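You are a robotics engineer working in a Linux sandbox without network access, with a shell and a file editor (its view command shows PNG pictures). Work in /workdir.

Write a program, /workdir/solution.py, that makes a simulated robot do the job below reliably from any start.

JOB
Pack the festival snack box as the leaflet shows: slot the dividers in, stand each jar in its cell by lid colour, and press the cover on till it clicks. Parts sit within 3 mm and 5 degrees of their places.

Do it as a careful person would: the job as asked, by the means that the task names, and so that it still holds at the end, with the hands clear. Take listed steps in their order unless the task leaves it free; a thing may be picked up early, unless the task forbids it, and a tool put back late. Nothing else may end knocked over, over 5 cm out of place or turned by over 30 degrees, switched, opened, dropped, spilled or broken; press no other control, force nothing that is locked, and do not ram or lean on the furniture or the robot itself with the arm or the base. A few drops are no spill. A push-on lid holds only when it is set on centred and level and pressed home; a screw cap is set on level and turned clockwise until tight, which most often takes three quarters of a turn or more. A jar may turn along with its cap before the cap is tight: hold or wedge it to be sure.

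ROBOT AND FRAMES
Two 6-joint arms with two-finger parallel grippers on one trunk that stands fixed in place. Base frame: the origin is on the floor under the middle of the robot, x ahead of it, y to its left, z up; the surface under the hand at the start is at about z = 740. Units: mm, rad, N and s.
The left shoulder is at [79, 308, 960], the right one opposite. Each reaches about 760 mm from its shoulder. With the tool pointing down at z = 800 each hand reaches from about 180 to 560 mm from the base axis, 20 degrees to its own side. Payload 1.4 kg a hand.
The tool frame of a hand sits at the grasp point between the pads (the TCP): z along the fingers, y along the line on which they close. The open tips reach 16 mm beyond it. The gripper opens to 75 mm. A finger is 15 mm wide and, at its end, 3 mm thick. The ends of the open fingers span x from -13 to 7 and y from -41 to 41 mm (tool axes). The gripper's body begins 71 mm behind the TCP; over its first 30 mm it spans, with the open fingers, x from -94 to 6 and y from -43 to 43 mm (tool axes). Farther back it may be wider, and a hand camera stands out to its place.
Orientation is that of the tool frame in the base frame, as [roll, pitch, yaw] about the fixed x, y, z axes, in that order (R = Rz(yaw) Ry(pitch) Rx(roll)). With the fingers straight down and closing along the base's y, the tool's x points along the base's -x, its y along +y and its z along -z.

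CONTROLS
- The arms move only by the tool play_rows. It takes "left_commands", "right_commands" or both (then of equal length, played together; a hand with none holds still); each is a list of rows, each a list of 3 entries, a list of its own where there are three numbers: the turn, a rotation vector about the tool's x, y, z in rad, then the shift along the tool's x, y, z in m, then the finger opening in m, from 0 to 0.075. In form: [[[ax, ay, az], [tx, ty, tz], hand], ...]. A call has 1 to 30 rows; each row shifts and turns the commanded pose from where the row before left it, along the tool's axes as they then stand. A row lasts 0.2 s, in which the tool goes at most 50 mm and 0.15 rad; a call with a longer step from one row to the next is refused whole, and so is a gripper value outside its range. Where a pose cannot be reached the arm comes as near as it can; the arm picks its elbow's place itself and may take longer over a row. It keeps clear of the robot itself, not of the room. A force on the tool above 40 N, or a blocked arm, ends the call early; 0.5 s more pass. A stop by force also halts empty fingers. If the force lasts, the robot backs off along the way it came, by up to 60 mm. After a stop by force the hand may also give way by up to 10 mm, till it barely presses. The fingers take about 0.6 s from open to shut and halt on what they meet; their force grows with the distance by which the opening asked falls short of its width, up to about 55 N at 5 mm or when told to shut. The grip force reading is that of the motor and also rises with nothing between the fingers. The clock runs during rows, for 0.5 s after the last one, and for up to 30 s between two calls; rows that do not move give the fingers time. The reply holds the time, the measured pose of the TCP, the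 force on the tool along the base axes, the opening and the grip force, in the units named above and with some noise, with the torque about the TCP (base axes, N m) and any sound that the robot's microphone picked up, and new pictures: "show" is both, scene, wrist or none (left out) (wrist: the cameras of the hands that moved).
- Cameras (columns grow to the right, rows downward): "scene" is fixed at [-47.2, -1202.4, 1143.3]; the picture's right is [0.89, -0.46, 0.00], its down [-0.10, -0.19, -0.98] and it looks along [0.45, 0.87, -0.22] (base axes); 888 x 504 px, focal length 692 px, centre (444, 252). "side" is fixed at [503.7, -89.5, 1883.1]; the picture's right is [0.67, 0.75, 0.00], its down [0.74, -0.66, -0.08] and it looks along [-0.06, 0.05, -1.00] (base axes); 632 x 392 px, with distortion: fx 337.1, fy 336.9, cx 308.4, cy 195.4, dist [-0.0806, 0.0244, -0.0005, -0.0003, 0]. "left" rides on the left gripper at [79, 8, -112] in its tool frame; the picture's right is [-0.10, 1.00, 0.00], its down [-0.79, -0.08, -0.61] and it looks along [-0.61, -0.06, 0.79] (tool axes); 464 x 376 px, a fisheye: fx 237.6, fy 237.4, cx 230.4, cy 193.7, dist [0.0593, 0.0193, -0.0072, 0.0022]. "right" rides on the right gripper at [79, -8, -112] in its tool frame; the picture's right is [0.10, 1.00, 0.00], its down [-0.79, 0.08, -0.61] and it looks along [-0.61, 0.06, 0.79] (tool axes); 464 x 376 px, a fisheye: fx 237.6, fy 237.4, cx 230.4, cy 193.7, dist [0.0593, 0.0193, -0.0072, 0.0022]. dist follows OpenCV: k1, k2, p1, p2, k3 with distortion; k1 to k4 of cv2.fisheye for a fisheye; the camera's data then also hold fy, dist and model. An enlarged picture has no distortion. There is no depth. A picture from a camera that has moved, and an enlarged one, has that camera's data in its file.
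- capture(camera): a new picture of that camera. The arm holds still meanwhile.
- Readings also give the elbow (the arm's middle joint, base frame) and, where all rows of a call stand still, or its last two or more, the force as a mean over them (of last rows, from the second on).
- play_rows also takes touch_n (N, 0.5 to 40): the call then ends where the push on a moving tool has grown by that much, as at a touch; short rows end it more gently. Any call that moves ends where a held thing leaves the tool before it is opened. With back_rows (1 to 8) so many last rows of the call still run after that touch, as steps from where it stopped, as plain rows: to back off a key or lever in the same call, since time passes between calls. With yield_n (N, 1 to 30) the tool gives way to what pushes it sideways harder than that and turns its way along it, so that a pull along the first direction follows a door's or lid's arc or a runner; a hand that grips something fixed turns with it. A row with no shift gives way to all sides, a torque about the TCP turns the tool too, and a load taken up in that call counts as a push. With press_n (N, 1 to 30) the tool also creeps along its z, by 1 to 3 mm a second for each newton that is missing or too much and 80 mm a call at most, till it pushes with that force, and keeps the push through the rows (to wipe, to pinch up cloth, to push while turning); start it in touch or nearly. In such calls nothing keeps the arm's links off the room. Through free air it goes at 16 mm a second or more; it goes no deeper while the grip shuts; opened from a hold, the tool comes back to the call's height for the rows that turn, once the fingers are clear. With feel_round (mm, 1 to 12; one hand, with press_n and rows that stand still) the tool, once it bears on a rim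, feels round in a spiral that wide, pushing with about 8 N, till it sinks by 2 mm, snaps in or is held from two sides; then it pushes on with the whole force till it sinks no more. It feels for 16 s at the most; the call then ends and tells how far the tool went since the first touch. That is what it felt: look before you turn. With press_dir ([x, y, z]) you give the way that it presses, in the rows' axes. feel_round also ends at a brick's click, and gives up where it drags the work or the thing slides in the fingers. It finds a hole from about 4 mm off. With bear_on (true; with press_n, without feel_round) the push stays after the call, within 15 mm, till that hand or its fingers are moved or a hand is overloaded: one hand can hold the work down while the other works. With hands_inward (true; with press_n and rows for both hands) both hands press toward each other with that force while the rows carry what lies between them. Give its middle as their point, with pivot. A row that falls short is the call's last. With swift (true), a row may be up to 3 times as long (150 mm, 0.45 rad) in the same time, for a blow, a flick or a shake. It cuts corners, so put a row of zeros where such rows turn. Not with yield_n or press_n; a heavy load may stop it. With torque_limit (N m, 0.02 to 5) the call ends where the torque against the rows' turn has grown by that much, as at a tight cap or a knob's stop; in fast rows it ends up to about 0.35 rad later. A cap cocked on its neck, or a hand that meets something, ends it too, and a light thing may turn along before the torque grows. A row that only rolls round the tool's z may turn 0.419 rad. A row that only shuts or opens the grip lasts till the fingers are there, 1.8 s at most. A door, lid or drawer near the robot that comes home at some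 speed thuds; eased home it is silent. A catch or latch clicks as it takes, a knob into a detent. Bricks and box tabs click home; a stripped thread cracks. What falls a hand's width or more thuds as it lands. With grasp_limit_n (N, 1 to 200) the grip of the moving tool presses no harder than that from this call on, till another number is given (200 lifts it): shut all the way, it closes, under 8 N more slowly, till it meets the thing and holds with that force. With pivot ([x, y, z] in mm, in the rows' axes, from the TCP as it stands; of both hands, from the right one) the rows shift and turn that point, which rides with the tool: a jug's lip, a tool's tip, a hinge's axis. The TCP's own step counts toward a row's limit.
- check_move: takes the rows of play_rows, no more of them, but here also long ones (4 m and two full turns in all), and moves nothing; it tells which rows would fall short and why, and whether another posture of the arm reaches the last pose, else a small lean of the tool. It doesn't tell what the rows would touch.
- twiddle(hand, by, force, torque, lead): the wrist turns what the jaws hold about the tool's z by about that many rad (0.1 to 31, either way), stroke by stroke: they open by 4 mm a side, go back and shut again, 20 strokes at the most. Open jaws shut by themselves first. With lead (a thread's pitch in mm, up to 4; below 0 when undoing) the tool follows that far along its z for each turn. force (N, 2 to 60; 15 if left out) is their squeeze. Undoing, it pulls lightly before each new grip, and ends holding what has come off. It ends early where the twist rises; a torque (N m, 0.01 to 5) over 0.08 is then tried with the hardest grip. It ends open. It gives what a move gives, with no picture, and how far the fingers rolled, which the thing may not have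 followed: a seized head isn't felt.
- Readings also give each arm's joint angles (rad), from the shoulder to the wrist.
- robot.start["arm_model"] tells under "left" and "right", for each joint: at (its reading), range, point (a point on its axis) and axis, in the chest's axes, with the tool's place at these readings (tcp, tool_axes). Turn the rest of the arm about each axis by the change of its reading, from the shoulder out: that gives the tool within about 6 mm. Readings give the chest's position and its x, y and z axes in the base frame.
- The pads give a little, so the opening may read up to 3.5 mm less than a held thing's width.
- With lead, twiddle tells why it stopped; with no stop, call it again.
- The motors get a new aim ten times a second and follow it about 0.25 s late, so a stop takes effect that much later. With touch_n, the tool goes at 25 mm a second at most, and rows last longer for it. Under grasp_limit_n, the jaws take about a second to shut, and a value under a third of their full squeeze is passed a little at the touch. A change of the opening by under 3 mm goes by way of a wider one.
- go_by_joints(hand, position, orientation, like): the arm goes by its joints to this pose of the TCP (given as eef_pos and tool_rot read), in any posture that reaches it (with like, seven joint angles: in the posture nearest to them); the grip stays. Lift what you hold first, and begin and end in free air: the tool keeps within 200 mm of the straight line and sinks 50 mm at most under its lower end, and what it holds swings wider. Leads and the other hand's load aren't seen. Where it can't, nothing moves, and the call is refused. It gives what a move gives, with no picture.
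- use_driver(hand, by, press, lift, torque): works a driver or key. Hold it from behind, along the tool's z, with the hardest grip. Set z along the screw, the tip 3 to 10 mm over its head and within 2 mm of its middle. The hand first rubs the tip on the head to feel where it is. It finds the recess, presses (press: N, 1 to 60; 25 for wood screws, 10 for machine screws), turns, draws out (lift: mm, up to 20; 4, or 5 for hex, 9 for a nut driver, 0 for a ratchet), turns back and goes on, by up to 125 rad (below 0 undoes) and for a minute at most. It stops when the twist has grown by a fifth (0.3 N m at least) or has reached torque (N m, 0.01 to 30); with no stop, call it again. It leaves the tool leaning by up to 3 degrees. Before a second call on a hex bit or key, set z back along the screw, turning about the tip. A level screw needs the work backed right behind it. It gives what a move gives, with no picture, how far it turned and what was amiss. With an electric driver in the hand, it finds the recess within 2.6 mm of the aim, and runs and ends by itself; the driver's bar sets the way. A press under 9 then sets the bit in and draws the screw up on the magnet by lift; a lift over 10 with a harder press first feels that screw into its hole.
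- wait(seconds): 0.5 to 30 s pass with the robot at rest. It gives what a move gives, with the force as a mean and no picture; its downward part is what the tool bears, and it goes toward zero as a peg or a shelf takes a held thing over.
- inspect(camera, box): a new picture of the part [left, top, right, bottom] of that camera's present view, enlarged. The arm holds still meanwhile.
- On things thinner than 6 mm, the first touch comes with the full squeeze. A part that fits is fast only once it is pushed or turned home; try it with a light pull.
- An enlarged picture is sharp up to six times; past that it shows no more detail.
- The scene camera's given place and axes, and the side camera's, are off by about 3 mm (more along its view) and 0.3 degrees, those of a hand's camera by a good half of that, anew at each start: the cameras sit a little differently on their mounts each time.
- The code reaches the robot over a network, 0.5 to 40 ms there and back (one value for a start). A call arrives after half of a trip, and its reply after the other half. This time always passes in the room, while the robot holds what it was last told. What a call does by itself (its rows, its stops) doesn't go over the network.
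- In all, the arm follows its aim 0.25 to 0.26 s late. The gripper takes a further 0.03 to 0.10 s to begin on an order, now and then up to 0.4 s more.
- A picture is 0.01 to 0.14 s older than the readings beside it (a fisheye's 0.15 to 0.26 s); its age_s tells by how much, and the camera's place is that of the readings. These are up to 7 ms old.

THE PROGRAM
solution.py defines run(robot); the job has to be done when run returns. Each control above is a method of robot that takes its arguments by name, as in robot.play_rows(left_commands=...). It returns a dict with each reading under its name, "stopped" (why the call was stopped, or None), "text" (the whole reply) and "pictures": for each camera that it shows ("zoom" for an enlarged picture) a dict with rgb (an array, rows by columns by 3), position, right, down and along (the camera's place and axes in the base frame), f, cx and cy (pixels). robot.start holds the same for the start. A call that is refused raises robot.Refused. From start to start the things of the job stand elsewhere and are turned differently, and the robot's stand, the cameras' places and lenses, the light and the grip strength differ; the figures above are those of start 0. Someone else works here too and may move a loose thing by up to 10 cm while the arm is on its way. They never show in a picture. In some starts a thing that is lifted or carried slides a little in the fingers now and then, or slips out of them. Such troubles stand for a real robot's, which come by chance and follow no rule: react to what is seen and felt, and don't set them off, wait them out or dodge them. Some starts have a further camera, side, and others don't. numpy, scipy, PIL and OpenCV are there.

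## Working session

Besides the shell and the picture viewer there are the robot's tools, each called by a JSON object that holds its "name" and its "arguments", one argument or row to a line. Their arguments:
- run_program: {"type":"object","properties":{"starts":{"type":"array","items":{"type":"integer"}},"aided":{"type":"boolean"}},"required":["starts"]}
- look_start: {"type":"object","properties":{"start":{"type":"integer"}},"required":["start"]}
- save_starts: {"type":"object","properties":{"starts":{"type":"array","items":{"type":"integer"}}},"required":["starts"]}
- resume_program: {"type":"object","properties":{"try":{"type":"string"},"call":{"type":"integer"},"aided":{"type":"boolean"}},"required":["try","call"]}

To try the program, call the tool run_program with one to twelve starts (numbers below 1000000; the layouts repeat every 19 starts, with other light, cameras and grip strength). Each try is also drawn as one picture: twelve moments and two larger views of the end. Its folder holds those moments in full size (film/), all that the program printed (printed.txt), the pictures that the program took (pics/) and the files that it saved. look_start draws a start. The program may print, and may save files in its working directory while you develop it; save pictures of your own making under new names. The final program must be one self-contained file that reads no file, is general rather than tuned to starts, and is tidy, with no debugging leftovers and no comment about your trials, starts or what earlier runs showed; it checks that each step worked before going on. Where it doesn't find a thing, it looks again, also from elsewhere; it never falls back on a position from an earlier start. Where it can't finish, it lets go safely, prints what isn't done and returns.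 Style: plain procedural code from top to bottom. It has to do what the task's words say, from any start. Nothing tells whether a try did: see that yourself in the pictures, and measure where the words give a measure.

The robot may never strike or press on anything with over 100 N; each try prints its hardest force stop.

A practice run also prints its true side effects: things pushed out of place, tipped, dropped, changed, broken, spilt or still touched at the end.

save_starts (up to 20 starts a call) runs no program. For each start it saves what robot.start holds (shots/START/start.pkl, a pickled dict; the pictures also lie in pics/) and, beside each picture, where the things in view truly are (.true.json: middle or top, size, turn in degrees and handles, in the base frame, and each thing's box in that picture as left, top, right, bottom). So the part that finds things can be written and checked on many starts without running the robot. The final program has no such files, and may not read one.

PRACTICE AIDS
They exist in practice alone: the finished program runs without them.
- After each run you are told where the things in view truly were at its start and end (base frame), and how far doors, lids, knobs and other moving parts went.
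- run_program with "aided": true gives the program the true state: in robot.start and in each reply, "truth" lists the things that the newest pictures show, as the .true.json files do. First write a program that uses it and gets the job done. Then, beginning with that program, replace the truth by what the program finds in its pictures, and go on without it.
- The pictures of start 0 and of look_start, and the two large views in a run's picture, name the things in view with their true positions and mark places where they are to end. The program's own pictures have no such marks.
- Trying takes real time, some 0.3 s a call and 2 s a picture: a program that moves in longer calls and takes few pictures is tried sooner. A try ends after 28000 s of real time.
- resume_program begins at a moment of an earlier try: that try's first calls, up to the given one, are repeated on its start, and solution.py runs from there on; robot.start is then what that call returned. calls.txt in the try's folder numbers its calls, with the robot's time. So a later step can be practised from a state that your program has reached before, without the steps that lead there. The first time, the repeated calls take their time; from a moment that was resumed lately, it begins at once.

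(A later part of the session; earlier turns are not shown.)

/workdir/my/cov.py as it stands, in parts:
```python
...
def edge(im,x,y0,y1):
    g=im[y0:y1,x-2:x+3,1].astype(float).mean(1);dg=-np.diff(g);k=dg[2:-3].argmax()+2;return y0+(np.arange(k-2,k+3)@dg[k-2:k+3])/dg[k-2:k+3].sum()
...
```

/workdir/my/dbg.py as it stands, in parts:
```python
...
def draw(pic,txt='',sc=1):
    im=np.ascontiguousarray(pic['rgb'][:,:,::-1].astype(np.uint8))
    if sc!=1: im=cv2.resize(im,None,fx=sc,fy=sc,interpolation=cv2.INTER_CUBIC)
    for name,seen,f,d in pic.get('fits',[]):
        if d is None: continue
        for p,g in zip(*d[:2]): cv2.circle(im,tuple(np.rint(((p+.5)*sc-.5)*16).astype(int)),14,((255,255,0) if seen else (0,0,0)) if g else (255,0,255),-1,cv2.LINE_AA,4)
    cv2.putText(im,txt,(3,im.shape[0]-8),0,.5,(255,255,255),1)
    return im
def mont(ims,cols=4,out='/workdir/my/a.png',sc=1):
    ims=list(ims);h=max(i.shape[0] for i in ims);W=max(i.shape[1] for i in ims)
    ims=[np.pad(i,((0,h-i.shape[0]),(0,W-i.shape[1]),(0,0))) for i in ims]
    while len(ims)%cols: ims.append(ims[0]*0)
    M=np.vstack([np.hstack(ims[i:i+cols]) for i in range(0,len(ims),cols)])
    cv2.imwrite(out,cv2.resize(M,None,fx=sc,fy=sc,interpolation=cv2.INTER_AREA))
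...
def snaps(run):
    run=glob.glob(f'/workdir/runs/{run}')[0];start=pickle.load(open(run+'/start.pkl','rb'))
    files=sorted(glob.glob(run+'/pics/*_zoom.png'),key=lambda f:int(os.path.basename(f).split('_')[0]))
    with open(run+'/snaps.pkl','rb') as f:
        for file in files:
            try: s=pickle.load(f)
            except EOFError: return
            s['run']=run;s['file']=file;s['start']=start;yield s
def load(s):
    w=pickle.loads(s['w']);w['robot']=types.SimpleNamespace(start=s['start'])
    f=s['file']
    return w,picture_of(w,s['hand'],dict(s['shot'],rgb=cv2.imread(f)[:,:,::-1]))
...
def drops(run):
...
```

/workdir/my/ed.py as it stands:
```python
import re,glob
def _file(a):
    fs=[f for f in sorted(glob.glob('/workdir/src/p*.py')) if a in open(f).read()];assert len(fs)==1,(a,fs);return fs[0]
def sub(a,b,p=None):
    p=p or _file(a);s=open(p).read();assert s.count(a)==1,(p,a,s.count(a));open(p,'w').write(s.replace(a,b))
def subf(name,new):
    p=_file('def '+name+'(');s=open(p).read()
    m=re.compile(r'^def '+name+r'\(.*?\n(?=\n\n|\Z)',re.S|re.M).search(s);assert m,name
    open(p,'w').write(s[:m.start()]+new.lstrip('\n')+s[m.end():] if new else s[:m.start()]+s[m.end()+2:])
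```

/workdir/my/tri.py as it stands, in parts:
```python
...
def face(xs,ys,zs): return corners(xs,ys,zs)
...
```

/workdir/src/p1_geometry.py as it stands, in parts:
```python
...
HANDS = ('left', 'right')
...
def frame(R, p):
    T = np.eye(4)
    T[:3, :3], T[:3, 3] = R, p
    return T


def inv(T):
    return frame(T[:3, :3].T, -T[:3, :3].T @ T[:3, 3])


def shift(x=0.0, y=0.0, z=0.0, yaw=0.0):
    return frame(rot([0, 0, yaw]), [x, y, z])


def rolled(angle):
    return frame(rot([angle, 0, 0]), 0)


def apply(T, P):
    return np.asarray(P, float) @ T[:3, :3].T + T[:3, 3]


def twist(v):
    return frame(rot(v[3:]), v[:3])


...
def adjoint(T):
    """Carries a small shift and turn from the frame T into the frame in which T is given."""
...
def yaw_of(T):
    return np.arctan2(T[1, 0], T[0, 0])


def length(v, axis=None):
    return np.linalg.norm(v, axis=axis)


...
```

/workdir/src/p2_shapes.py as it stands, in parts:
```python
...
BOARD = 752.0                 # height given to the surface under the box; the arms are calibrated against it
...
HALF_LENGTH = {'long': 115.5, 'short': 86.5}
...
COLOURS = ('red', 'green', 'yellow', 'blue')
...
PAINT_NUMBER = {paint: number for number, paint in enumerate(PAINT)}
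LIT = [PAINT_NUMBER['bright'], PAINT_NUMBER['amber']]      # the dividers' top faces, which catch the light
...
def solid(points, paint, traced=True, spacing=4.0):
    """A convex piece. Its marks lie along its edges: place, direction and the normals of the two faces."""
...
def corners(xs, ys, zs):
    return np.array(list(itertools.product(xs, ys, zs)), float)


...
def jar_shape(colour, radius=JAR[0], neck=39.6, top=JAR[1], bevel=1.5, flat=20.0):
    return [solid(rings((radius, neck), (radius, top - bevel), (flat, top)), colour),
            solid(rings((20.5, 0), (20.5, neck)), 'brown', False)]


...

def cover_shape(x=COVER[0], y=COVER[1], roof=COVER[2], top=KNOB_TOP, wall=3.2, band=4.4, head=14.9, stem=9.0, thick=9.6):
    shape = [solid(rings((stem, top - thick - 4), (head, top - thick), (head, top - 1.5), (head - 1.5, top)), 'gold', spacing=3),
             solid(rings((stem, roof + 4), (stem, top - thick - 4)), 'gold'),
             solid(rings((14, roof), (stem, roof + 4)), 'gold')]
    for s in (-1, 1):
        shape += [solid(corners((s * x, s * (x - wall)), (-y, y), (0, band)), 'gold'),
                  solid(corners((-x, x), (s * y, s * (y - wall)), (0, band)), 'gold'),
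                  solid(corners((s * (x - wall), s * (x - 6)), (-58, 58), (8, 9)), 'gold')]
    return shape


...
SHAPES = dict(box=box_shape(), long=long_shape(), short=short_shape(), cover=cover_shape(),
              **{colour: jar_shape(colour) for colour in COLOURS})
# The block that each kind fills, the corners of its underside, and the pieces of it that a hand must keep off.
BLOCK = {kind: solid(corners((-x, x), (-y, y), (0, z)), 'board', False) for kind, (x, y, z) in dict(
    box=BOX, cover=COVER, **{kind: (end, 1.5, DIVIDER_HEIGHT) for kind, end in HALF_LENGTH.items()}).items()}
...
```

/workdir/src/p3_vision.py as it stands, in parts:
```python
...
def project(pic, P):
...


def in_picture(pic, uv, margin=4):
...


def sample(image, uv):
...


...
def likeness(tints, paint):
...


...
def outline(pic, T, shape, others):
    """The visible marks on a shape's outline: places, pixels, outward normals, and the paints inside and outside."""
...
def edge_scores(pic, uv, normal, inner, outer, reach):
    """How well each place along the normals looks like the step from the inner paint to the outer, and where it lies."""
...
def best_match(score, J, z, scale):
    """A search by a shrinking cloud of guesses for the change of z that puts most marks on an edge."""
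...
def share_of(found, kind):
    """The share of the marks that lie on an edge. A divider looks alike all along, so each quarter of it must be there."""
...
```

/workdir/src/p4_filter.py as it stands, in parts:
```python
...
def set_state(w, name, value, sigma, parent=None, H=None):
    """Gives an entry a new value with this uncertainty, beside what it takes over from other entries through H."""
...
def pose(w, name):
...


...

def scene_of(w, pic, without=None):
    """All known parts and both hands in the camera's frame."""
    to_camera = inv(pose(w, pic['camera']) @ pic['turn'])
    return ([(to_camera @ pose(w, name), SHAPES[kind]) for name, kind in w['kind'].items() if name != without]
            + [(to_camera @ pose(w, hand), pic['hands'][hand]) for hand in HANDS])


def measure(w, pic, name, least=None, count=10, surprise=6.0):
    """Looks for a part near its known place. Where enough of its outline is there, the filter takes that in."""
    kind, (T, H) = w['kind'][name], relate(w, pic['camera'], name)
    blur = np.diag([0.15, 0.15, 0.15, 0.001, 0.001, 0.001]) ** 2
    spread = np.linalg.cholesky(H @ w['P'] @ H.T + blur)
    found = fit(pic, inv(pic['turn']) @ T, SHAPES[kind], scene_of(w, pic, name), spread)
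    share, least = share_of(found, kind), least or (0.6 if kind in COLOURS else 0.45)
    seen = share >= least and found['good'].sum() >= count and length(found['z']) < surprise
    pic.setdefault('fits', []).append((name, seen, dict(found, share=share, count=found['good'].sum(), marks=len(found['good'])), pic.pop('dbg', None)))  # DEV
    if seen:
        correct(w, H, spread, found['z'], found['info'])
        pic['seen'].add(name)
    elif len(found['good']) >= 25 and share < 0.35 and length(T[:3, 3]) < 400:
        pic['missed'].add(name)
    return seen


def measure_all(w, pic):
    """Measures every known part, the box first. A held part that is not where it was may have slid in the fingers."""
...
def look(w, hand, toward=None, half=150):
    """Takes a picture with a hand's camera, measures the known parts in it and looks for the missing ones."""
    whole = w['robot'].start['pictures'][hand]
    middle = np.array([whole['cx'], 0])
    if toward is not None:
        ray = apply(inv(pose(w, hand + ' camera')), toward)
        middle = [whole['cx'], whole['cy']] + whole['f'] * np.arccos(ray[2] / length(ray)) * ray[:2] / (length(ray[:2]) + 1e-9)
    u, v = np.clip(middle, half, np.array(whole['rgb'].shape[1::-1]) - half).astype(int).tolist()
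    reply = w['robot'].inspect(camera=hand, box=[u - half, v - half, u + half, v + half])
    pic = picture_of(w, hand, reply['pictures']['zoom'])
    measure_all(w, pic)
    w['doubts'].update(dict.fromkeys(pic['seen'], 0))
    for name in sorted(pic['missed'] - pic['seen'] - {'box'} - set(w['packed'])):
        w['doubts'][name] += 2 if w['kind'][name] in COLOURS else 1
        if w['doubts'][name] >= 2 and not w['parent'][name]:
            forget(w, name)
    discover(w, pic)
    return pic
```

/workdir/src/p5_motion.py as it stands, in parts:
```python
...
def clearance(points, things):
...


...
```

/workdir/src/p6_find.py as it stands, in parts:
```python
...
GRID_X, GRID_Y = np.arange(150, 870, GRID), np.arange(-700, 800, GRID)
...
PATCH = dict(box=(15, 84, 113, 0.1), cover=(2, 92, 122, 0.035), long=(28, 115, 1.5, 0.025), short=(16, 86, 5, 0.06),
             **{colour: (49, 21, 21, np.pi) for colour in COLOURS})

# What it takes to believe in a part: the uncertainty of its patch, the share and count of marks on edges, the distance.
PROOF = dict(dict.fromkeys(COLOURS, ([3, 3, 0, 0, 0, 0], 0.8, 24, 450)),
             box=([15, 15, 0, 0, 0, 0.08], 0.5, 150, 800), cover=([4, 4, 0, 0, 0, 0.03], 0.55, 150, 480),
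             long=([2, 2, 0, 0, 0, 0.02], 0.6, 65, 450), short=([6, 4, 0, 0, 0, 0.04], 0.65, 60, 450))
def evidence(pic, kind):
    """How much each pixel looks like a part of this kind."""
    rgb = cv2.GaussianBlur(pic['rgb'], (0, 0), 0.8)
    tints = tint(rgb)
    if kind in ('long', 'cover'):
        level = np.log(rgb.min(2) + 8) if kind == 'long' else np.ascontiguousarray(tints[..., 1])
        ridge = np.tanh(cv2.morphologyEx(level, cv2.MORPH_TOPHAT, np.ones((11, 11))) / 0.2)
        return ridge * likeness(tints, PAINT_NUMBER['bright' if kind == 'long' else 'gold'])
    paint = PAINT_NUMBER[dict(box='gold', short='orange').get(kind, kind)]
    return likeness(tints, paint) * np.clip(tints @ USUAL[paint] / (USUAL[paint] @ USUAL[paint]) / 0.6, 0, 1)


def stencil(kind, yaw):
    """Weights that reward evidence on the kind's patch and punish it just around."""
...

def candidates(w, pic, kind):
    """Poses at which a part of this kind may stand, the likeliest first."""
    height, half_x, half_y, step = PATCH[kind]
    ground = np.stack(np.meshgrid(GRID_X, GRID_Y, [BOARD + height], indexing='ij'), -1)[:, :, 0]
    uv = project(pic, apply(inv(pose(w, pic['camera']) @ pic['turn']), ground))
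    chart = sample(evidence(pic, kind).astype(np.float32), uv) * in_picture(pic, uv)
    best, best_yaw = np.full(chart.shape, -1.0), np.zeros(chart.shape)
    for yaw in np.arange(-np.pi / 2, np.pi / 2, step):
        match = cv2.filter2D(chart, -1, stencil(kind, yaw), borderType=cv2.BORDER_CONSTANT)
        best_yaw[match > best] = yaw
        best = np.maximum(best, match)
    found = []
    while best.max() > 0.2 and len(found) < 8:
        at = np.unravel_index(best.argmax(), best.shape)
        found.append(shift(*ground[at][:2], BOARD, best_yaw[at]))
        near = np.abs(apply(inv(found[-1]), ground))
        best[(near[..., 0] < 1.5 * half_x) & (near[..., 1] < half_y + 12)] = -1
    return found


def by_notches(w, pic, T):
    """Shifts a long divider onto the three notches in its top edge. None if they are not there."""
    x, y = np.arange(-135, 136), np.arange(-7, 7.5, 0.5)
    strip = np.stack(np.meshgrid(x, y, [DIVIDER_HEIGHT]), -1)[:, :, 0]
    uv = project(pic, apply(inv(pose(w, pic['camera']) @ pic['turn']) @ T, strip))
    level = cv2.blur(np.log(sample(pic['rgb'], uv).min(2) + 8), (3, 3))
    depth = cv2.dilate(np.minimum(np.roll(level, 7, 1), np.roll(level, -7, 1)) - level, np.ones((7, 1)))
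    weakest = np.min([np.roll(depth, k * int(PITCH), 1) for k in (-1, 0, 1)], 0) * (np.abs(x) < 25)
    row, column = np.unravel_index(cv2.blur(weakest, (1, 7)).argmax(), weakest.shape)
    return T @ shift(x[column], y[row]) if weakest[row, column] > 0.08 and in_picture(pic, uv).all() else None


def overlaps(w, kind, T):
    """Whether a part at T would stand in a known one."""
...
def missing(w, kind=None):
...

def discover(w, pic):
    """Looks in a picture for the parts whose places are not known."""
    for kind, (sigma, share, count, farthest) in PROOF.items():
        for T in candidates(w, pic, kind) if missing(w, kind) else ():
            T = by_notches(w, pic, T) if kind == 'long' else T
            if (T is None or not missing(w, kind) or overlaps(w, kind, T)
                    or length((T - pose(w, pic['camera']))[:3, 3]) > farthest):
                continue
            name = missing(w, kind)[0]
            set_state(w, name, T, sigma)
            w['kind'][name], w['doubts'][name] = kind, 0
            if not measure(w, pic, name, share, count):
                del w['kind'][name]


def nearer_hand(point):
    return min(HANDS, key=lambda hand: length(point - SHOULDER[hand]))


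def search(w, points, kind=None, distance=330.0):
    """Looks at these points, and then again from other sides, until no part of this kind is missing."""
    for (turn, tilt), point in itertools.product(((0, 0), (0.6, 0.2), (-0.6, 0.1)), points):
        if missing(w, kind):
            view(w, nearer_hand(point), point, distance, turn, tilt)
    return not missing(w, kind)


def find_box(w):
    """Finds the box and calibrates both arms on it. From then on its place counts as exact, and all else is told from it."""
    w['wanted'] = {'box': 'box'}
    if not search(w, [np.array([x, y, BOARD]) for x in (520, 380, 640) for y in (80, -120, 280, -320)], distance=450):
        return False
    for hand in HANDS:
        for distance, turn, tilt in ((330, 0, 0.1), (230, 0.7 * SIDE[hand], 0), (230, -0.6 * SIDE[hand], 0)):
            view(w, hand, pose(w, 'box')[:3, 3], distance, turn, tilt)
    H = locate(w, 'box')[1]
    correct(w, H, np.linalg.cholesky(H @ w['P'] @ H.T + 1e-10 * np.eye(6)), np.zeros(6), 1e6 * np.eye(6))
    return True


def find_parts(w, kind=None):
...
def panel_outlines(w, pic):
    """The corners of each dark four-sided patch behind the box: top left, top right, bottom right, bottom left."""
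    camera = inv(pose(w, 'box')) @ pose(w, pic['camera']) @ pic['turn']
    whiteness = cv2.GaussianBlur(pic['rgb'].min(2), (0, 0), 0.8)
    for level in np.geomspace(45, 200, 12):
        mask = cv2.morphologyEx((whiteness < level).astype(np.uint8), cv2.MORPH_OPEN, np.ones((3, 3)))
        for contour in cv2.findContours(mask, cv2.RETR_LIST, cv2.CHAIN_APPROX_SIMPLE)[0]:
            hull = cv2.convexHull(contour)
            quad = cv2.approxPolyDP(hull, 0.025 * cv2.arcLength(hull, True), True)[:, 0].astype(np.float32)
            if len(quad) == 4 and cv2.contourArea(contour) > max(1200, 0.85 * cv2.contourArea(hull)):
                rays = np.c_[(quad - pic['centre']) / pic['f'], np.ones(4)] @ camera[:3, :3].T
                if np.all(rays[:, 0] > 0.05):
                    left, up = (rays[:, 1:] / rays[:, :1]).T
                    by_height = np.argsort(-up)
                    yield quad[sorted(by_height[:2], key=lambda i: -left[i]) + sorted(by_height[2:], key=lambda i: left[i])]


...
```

View /workdir/my/a.png

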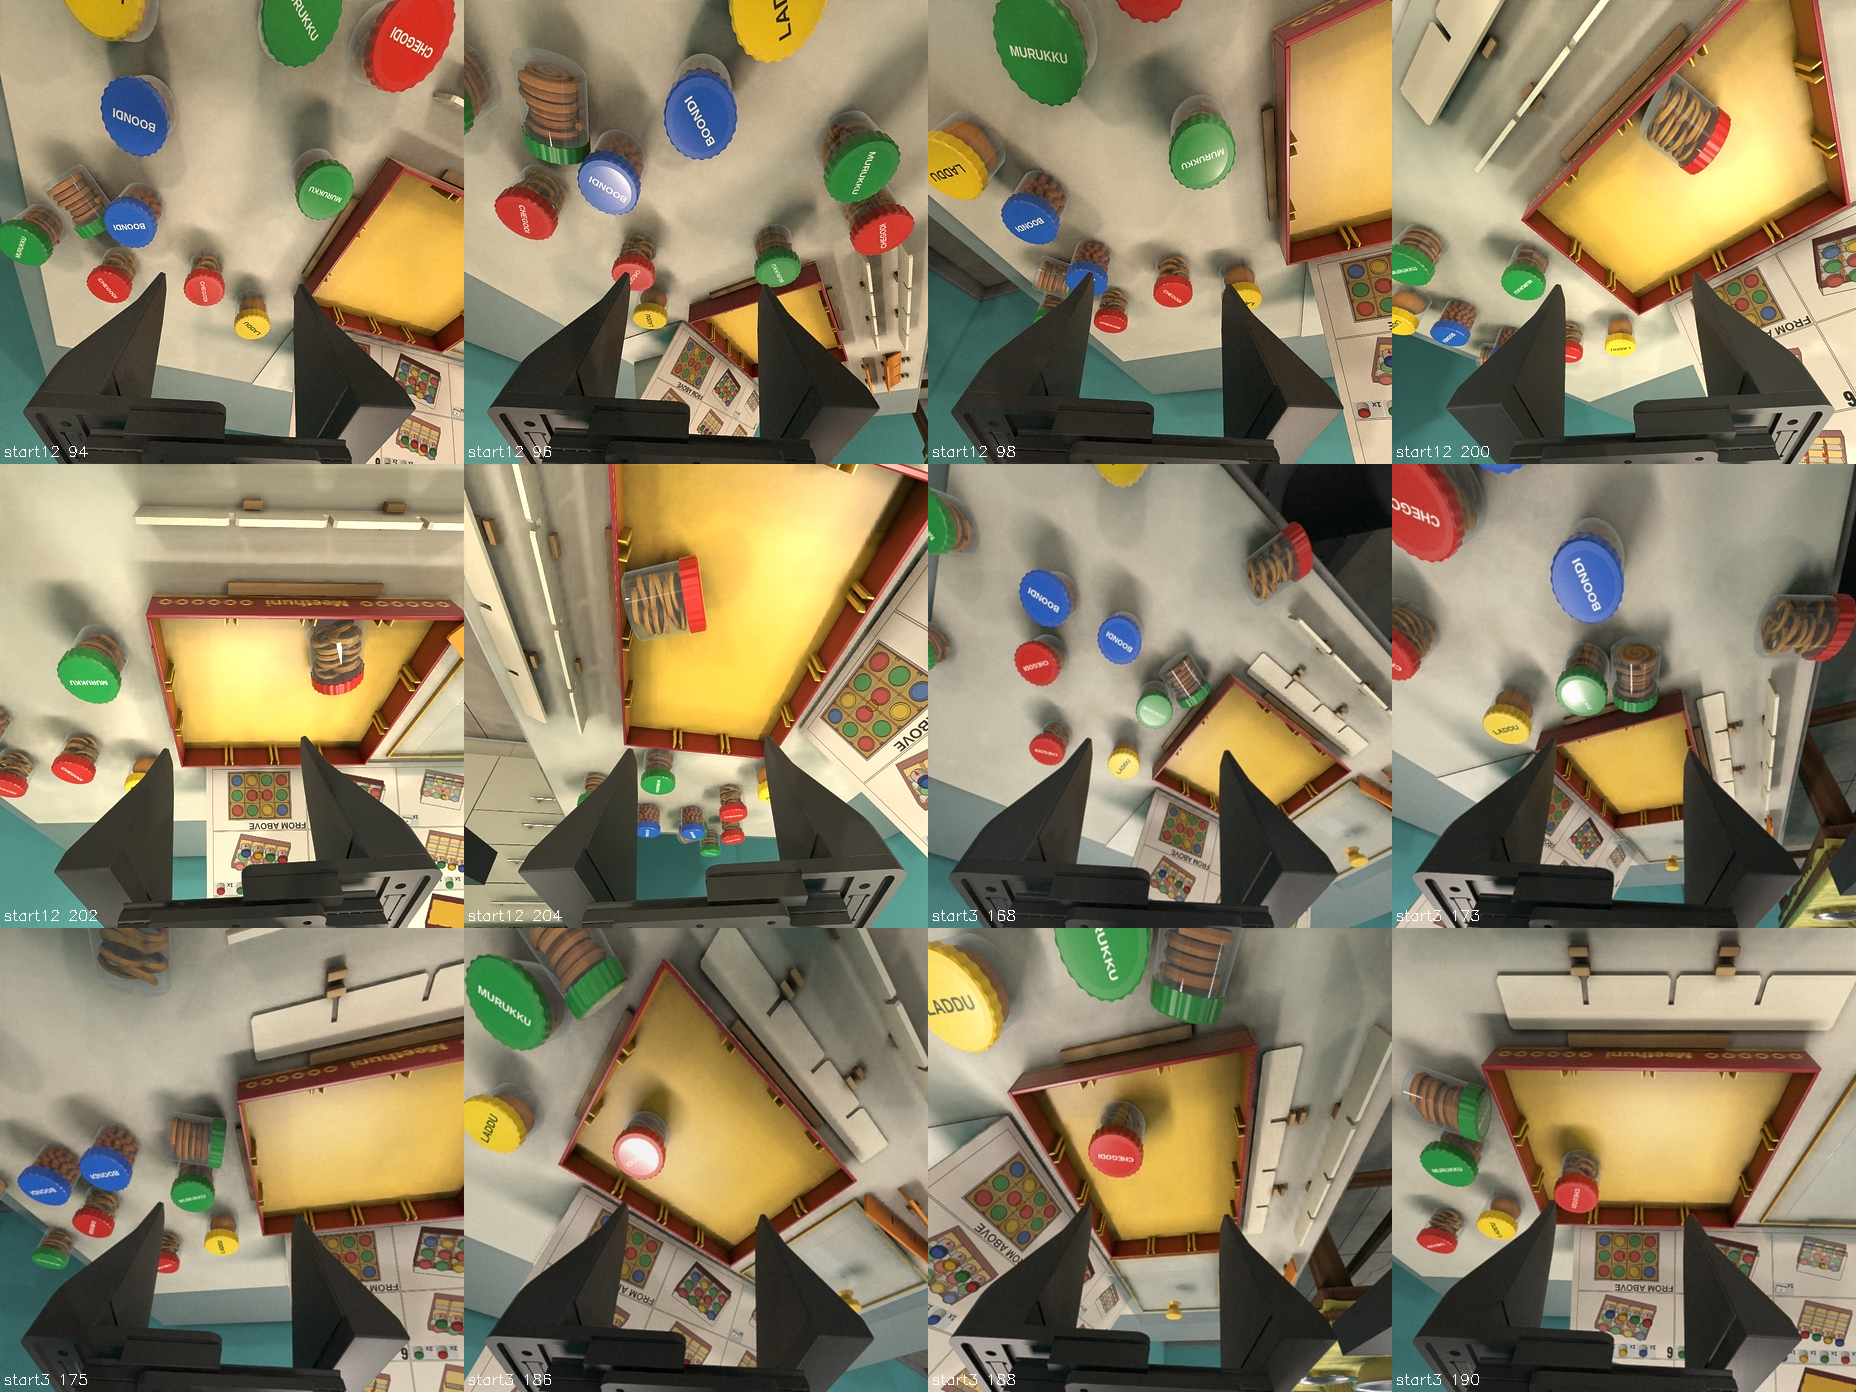

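```bash
cd /workdir; cp -r src my/src_run023; python3 - <<'EOF'
exec(open('/workdir/my/ed.py').read())
# shapes
sub('''def cover_shape(''','''def flat_shape(shape, lit):
    """A divider that lies on its side catches the light with its broad face."""
    faces = [solid(piece['points'] * [1, 0.03, 1] + [0, y, 0], lit) for piece in shape if piece['paint'] not in LIT
             for y in (-1.5, 1.5)]
    return faces + [dict(piece, marks=piece['marks'][:0]) for piece in shape if piece['paint'] not in LIT]


def cover_shape(''')
sub('''              **{colour: jar_shape(colour) for colour in COLOURS})
''','''              **{colour: jar_shape(colour) for colour in COLOURS})
SHAPES.update({'flat long': flat_shape(SHAPES['long'], 'bright'), 'flat short': flat_shape(SHAPES['short'], 'amber')})
''')
s=open('src/p2_shapes.py').read().rstrip('\n')
open('src/p2_shapes.py','w').write(s+'''


def shape_of(kind, T):
    return SHAPES['flat ' + kind if kind in HALF_LENGTH and T[2, 2] < 0.7 else kind]


''')
subf('fit','''
def fit(views, shape, spread):
    """Moves a shape onto its outline in one or more views, by z times the columns of spread (one sigma each).

    A view is a picture, the shape's pose in the camera's frame, and the other things in that frame.
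    Gives z, the information on it, the visible marks, and which of them lie on an edge.
    """
    unit = np.eye(spread.shape[1])
    z = np.zeros(len(unit))
    for scale in (1.0, 0.3, 0, 0):
        outlines = [(pic, T, *outline(pic, T @ twist(spread @ z), shape, others)) for pic, T, others in views]
        marks = np.vstack([traced[2] for traced in outlines])
        if len(marks) < 8:
            return dict(z=z, info=0 * unit, marks=marks, good=np.zeros(len(marks), bool))
        nudges = [twist(spread @ (z + 0.01 * e)) for e in unit]
        J = np.hstack([[np.sum((project(pic, apply(T @ nudge, X)) - uv) * normal, 1) / 0.01 for nudge in nudges]
                       for pic, T, X, uv, normal, _, _ in outlines]).T
        sway = np.percentile(length(J, 1), 70) * scale
        score, exact = np.hstack([edge_scores(pic, *traced, int(np.clip(3 * sway + 3, 6, 90)))
                                  for pic, _, X, *traced in outlines if len(X)])
        dz = best_match(score, J, z, scale) if sway > 0.8 else 0 * z
        rows, noise = np.arange(len(J)), 0.5 ** 2 * max(1.0, len(J) / 25)
        for slack in (3.0, 2.0, 1.5, 1.2, 1.0):
            miss = exact - (J @ dz)[:, None]
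            k = np.argmax(score * np.exp(-0.5 * (miss / (1.5 * slack)) ** 2), 1)
            weight = score[rows, k] / (1 + (miss[rows, k] / slack) ** 2) ** 2
            info = J.T @ (J * weight[:, None]) / noise
            dz = np.linalg.solve(info + unit, J.T @ (weight * exact[rows, k]) / noise - z)
        z = z + dz
    good = (score[rows, k] > 0.2) & (np.abs(exact[rows, k] - J @ dz) < 1.5)
    for o, i in zip(outlines, np.split(rows, np.cumsum([len(o[2]) for o in outlines]))): o[0]['dbg'] = (o[3] + o[4] * (J @ dz)[i, None], good[i], o[2], (exact[rows, k] - J @ dz)[i], o[5], o[6], o[4])  # DEV
    return dict(z=z, info=info, marks=marks, good=good)
''')
sub("found = fit(pic, inv(pic['turn']) @ T, SHAPES[kind], scene_of(w, pic, name), spread)","found = fit([(pic, inv(pic['turn']) @ T, scene_of(w, pic, name))], shape_of(kind, pose(w, name)), spread)")
subf('scene_of','''
def scene_of(w, pic, without=None):
    """All known parts and both hands in the camera's frame."""
    to_camera = inv(pose(w, pic['camera']) @ pic['turn'])
    parts = [(pose(w, name), kind) for name, kind in w['kind'].items() if name != without]
    return ([(to_camera @ T, shape_of(kind, T)) for T, kind in parts]
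            + [(to_camera @ pose(w, hand), pic['hands'][hand]) for hand in HANDS])
''')
sub("    for name in sorted(pic['missed'] - pic['seen'] - {'box'} - set(w['packed'])):","    for name in sorted(pic['missed'] - pic['seen'] - {'box'} - set(w['packed'])) if toward is None else ():")
sub("    discover(w, pic)\n    return pic","    pic['eye'] = pose(w, pic['camera']) @ pic['turn']\n    discover(w, pic)\n    pic['scene'] = scene_of(w, pic)\n    return pic")
sub('''             **{colour: (49, 21, 21, np.pi) for colour in COLOURS})
''','''             **{'flat long': (14, 109, 7, 0.04), 'flat short': (14, 84, 11, 0.06)}, **dict.fromkeys(COLOURS, (49, 21, 21, np.pi)))
''')
sub('''    if kind in ('long', 'cover'):
        level =''','''    if kind == 'flat long':
        uneven = cv2.morphologyEx(np.log(rgb.min(2) + 8), cv2.MORPH_GRADIENT, np.ones((5, 5)))
        return (1 - np.tanh(np.maximum(uneven - 0.03, 0) / 0.1)) * likeness(tints, PAINT_NUMBER['bright'])
    if kind in ('long', 'cover'):
        level =''')
sub("dict(box='gold', short='orange').get(kind, kind)","kind if kind in COLOURS else 'gold' if kind == 'box' else 'orange'")
subf('candidates','''
def candidates(pics, kind, height):
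    """Where the pictures may show this kind's patch at this height: the match and the patch's pose, the best first."""
    _, half_x, half_y, step = PATCH[kind]
    ground = np.stack(np.meshgrid(GRID_X, GRID_Y, [BOARD + height], indexing='ij'), -1)[:, :, 0]
    pixels = [(pic, project(pic, apply(inv(pic['eye']), ground))) for pic in pics]
    chart = np.mean([sample(evidence(pic, kind).astype(np.float32), uv) * in_picture(pic, uv) for pic, uv in pixels], 0)
    best, best_yaw = np.full(chart.shape, -1.0), np.zeros(chart.shape)
    for yaw in np.arange(-np.pi / 2, np.pi / 2, step):
        match = cv2.filter2D(chart, -1, stencil(kind, yaw), borderType=cv2.BORDER_CONSTANT)
        best_yaw[match > best] = yaw
        best = np.maximum(best, match)
    found = []
    while best.max() > 0.2 / len(pics) and len(found) < 8:
        at = np.unravel_index(best.argmax(), best.shape)
        found.append((best[at], shift(*ground[at], best_yaw[at])))
        near = np.abs(apply(inv(found[-1][1]), ground))
        best[(near[..., 0] < 1.5 * half_x) & (near[..., 1] < half_y + 12)] = -1
    return found
''')
sub("def by_notches(w, pic, T):","def by_notches(pic, T):")
sub("apply(inv(pose(w, pic['camera']) @ pic['turn']) @ T, strip)","apply(inv(pic['eye']) @ T, strip)")
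sub("camera = inv(pose(w, 'box')) @ pose(w, pic['camera']) @ pic['turn']","camera = inv(pose(w, 'box')) @ pic['eye']")
subf('discover','''
def discover(w, pic):
    """Looks in a picture for missing parts that stand on the board. It takes more views to find a lost divider or cover."""
    for kind, (sigma, share, count, farthest) in PROOF.items():
        names = [name for name in missing(w, kind) if kind in COLOURS or name not in w['lost_at']]
        for _, patch in candidates([pic], kind, PATCH[kind][0]) if names else ():
            T = patch @ shift(z=-PATCH[kind][0])
            T = by_notches(pic, T) if kind == 'long' else T
            if T is None or not names or overlaps(w, kind, T) or length((T - pic['eye'])[:3, 3]) > farthest:
                continue
            set_state(w, names[0], T, sigma)
            w['kind'][names[0]], w['doubts'][names[0]] = kind, 0
            if measure(w, pic, names[0], share, count):
                names.pop(0)
            else:
                del w['kind'][names[0]]


def fallen_guesses(w, pics, kind):
    """Poses in which a part of this kind may lie, each with its uncertainty."""
    if kind in COLOURS:
        turns = [shift(yaw=yaw) @ rolled(roll) for roll in (0.7, np.pi / 2) for yaw in np.arange(0, 6.2, 1 / roll)]
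        ways, sigma = {kind: [np.eye(4)] + turns}, [5, 5, 5, 0.17, 0.17, 0.17]
    elif kind == 'cover':
        ways, sigma = {kind: [np.eye(4)]}, [4, 4, 5, 0.06, 0.06, 0.03]
    else:
        rolls = {kind: (0, -0.5, 0.5), 'flat ' + kind: (-1.7, -1.2, 1.2, 1.7)}
        ways, sigma = {patch: map(rolled, angles) for patch, angles in rolls.items()}, [7, 3, 4, 0.15, 0.08, 0.03]
    for patch, turns in ways.items():
        alike = [BLOCK[kind]['planes'] @ inv(pose(w, name)) for name in w['kind'] if w['kind'][name] == kind]
        spots, kept = [spot for height in range(3, 90, 9) for spot in candidates(pics, patch, height)], []
        for _, T in sorted(spots, key=lambda spot: -spot[0]):
            if all(length((inv(T) @ other)[:3, 3] / [PATCH[patch][1] + 10, PATCH[patch][2] + 10, 40]) > 1 for other in kept):
                kept.append(T)
        for T, turn in itertools.product([T for T in kept if clearance(T[None, :3, 3], alike) > 4][:4], turns):
            own = turn @ shift(z=-PATCH[patch][0])
            yield T @ own, adjoint(inv(own)) * sigma


def body_texture(pic, T):
    """How uneven the picture is where the snacks of a jar at T would be."""
    uv = project(pic, apply(inv(pic['eye']) @ T, corners((-8, 0, 8), (-8, 0, 8), range(8, 24, 2))))
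    return np.std(np.log(sample(pic['rgb'], uv[None]).sum(2) + 24))


def discover_fallen(w, pics, name):
    """Looks in several views of one spot for a part in any attitude and at any height."""
    kind, tried = w['wanted'][name], []
    for T, spread in fallen_guesses(w, pics, kind):
        for scale in (1, 0.4):
            found = fit([(pic, inv(pic['eye']) @ T, pic['scene']) for pic in pics], shape_of(kind, T), scale * spread)
            T, share = T @ twist(scale * spread @ found['z']), share_of(found, kind)
            if share < 0.3:
                break
        merit = share * found['good'].sum() ** 0.25
        if kind in COLOURS:
            merit *= 1 + 0.3 * np.tanh(np.median([body_texture(pic, T) for pic in pics]) / 0.1)
        if apply(T, BLOCK[kind]['points'])[:, 2].min() > BOARD - 5:
            tried.append((merit, share, found['good'].sum(), T, [pic.pop('dbg', None) for pic in pics]))
    return sorted(tried, key=lambda t: -t[0])
''')
EOF
cat > my/fall.py <<'EOF'
exec(open('/workdir/my/dbg.py').read())
def cases():
    for r in sorted(glob.glob('runs/*/drops.pkl')): yield from drops(r.split('/')[1])
    for r,ns,c,o,tl in (('013_start3',(45,47,49),[314,5,759],[467,0,752],68),('016_start8',(152,154,156),[353,46,753],[467,50,752],90)):
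        yield dict(run=r,ns=ns,snaps=[s for s in snaps(r) if s['n'] in ns],name='long 0',kind='long',origin=np.array(o),true=dict(centre=c,yaw=-90,tilt=tl))
def prep(d):
    pics=[]
    for s in d['snaps']:
        w,pic=load(s);measure_all(w,pic)
        for n in pic['missed']-pic['seen']:
            if w['kind'][n] in COLOURS: del w['kind'][n]
        pic['eye']=pose(w,pic['camera'])@pic['turn'];pic['scene']=scene_of(w,pic);pics.append(pic)
    w['wanted'][d['name']]=d['kind'];w['kind'].pop(d['name'],None)
    return w,pics
def desc(w,k,T): return f"{apply(inv(pose(w,'box'))@T,[0,0,26 if k in COLOURS else 14]).round()} y{np.degrees(yaw_of(T)):.0f} t{np.degrees(np.arccos(T[2,2])):.0f}"
if __name__=='__main__':
  ims=[]
  for i,d in enumerate(cases()):
    if not (d['kind'] in sys.argv[1:] or str(i) in sys.argv[1:]): continue
    w,pics=prep(d);t0=time.time();R=discover_fallen(w,pics,d['name']);t=d['true'];k=d['kind']
    print(i,d['run'][4:],k,'TRUE',t and f"{np.array(t['centre'])-d['origin']} y{t['yaw']:.0f} t{t['tilt']}",round(time.time()-t0),'s',end=' ')
    shown=[]
    for m,sh,c,T,dbg in R:
        if len(shown)<2 and all(length((T-U)[:3,3])>6 for U in shown): shown.append(T);print(f"| {m:.2f} {sh:.2f}/{c} {desc(w,k,T)}",end=' ')
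    print(flush=True)
    for j,pic in enumerate(pics): pic['fits']=[('',True,0,R[0][4][j])] if R else [];ims.append(draw(pic,str(i),1.3))
  if sys.argv[1].isdigit(): mont(ims,3)
EOF
(python3 my/fall.py long cover > /tmp/a.txt 2>&1 & python3 my/fall.py short > /tmp/b.txt 2>&1; wait); cat /tmp/a.txt /tmp/b.txt
```

```text
0 start1 long TRUE [-177.   -5.   10.] y-77 t90 44 s | 3.98 0.98/277 [-177.   -5.   11.] y-77 t89 | 3.39 0.86/243 [-99.  -5.   9.] y-90 t45 
5 start1 cover TRUE None 16 s | 3.07 0.60/708 [ 16. 291.  13.] y0 t1 | 0.65 0.18/164 [-27. 279.  58.] y1 t1 
11 start12 long TRUE [-172.   -2.   23.] y-90 t0 48 s | 2.43 0.74/118 [-341. -155.   49.] y-90 t124 | 2.32 0.71/112 [-341. -165.   49.] y-90 t56 
15 start12 cover TRUE None 20 s | 3.64 0.67/884 [ 17. 291.  13.] y-0 t0 | 1.48 0.40/192 [-7. 48. 13.] y-0 t0 
21 start18 long TRUE [-165.   -5.   14.] y-90 t0 55 s | 4.20 0.88/514 [-166.   -5.   14.] y89 t9 | 3.98 0.88/425 [-161.   -5.   14.] y89 t10 
25 start18 cover TRUE None 18 s | 3.86 0.70/907 [ 15. 291.  13.] y-1 t0 | 0.89 0.22/246 [-19. 282.  50.] y-1 t4 
27 start18 long TRUE [-113.   -2.   14.] y-90 t0 57 s | 4.04 0.89/429 [-164.   -5.   15.] y89 t0 | 3.99 0.91/370 [-112.   -2.   14.] y89 t1 
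31 start3 long TRUE [-171.    6.   23.] y-90 t0 54 s | 2.67 0.71/203 [-210.   42.    7.] y89 t58 | 2.48 0.59/309 [-211.   -0.   64.] y89 t38 
36 start3 cover TRUE None 14 s | 3.64 0.70/717 [ 21. 291.  14.] y-2 t0 | 1.29 0.37/150 [-161.  241.   17.] y-1 t1 
38 start3 long TRUE [-116.   14.    1.] y-90 t90 46 s | 3.98 0.99/260 [-116.   14.    2.] y89 t91 | 3.25 0.84/226 [-116.   14.    2.] y89 t88 
43 start3 long TRUE [-153    5    7] y-90 t68 40 s | 4.14 0.94/382 [-153.    6.    6.] y-91 t68 | 3.74 0.86/353 [-153.    6.    6.] y-91 t111 
44 start8 long TRUE [-114   -4    1] y-90 t90 39 s | 3.92 0.97/266 [-113.   -5.    1.] y-91 t87 | 3.60 1.00/168 [ 1. -0.  2.] y89 t95 
1 start1 short TRUE [-165.  279.   10.] y-90 t84 20 s | 2.92 0.84/148 [-165.  280.   10.] y-90 t88 | 2.80 0.80/147 [-171.  279.   11.] y-90 t69 
6 start1 short TRUE [-63. 199.  38.] y-141 t90 21 s | 3.62 1.00/172 [-63. 199.  38.] y40 t92 | 3.45 0.96/163 [-63. 199.  38.] y39 t88 
9 start1 short TRUE [ 4. -3. 18.] y-161 t18 23 s | 3.13 0.76/286 [-4. -5. 17.] y20 t19 | 3.01 0.74/273 [-11.  -8.  17.] y20 t19 
12 start12 short TRUE [-164.  281.    7.] y-90 t66 26 s | 3.70 0.93/250 [-148.  281.   17.] y90 t6 | 3.23 0.81/248 [-164.  281.    7.] y90 t66 
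16 start12 short TRUE [-41. 187.  38.] y-123 t90 30 s | 3.83 0.97/245 [-165.  281.    9.] y-90 t82 | 3.44 0.99/144 [-41. 187.  38.] y57 t87 
19 start12 short TRUE [15. 39. 31.] y-144 t35 25 s | 3.66 0.99/183 [-41. 187.  39.] y57 t89 | 3.28 0.91/170 [-41. 187.  39.] y57 t91 
22 start18 short TRUE None 27 s | 4.21 0.94/398 [-184.  281.   14.] y89 t0 | 2.20 0.66/123 [-196.  282.   29.] y89 t98 
26 start18 short TRUE [-106.  232.   13.] y-92 t33 28 s | 2.96 0.81/179 [-184.  281.   13.] y-91 t0 | 2.31 0.86/51 [45. 35. 53.] y90 t96 
32 start3 short TRUE [-182.  279.   23.] y-90 t0 29 s | 4.55 0.99/439 [-181.  280.   23.] y89 t0 | 2.34 0.64/183 [-187.  280.   48.] y89 t25 
37 start3 short TRUE [-88. 259.  13.] y-85 t24 28 s | 3.30 0.81/270 [-182.  267.   23.] y-91 t0 | 3.29 0.76/352 [-88. 259.  14.] y-86 t25 
41 start3 short TRUE [-2.  8.  5.] y-23 t90 27 s | 3.82 0.97/238 [-3.  7.  6.] y-24 t96 | 3.08 0.87/156 [-2.  8.  6.] y-24 t93 
```

```bash
cd /workdir; (python3 my/fall.py 11 31 26 19 > /tmp/a.txt 2>&1 & python3 my/fall.py red green > /tmp/b.txt 2>&1; wait); cat /tmp/b.txt
```

```text
4 start1 green TRUE [ -84. -146.   26.] y-18 t0 6 s | 4.05 1.00/96 [ -84. -146.   26.] y72 t1 | 2.85 0.84/47 [ -93. -129.   47.] y29 t101 
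7 start1 green TRUE [-114. -231.   26.] y-89 t0 9 s | 3.91 0.95/101 [-113. -230.   26.] y-87 t1 | 3.56 0.90/87 [ -84. -146.   26.] y-91 t1 
8 start1 red TRUE [-31. -82.  30.] y-69 t0 6 s | 3.91 0.95/100 [-29. -81.  30.] y-14 t7 | 3.13 0.82/81 [-21. -82.  31.] y-89 t30 
10 start1 red TRUE [ 104. -188.   26.] y86 t0 6 s | 4.04 0.97/106 [ 104. -188.   26.] y-121 t2 | 3.29 0.88/68 [-31. -88.  30.] y-87 t1 
14 start12 green TRUE [  34. -375.   22.] y132 t90 4 s | 2.97 0.97/32 [  34. -373.   20.] y134 t85 | 2.82 0.94/30 [  32. -374.   23.] y132 t91 
17 start12 green TRUE [ -47. -172.   26.] y-90 t0 5 s | 4.09 1.00/105 [ -47. -171.   26.] y73 t1 | 3.45 0.88/84 [ -39. -169.   30.] y-81 t28 
18 start12 red TRUE [-56.  32.  26.] y-69 t90 7 s | 3.85 0.99/83 [  76. -242.   26.] y172 t1 | 3.22 0.85/73 [-55.  32.  25.] y111 t89 
20 start12 red TRUE [  87. -241.   26.] y22 t0 6 s | 4.15 0.99/112 [  87. -241.   26.] y-91 t1 | 3.62 0.97/73 [ 107. -340.   26.] y-114 t1 
24 start18 green TRUE [-132. -242.   26.] y-88 t0 7 s | 4.03 0.97/104 [-131. -241.   26.] y-89 t0 | 3.79 0.93/102 [-130. -238.   26.] y-8 t11 
28 start18 green TRUE [ -52. -173.   26.] y-90 t0 6 s | 2.58 0.69/68 [ -52. -174.   26.] y158 t4 | 1.78 0.55/40 [-132. -242.   25.] y-82 t0 
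29 start18 red TRUE [-30. -80.  30.] y-69 t0 6 s | 2.27 1.00/10 [ 119. -239.   25.] y-115 t1 | 1.89 0.60/36 [130. -18.  30.] y77 t42 
30 start18 red TRUE [ 127. -237.   26.] y-139 t0 7 s | 4.12 0.98/112 [ 127. -236.   26.] y75 t0 | 2.56 0.77/43 [ 122. -246.   39.] y139 t105 
35 start3 green TRUE [ -14. -177.   26.] y92 t0 6 s | 3.96 0.98/98 [ -12. -177.   26.] y-125 t4 | 3.41 0.87/83 [  -4. -177.   29.] y-112 t32 
39 start3 green TRUE [ -11. -179.   26.] y96 t0 7 s | 3.93 0.97/95 [ -11. -179.   26.] y-90 t1 | 3.56 0.97/65 [ -55. -164.   22.] y158 t90 
40 start3 red TRUE [ 19. -65.  30.] y-17 t0 8 s | 3.48 0.87/91 [ 20. -65.  30.] y-89 t2 | 2.65 0.71/70 [ 29. -63.  33.] y-85 t31 
42 start3 red TRUE [-194. -396.   26.] y136 t0 5 s | 3.67 0.96/75 [-193. -396.   26.] y158 t0 | 1.56 0.70/21 [  71. -141.   42.] y-105 t110 
```

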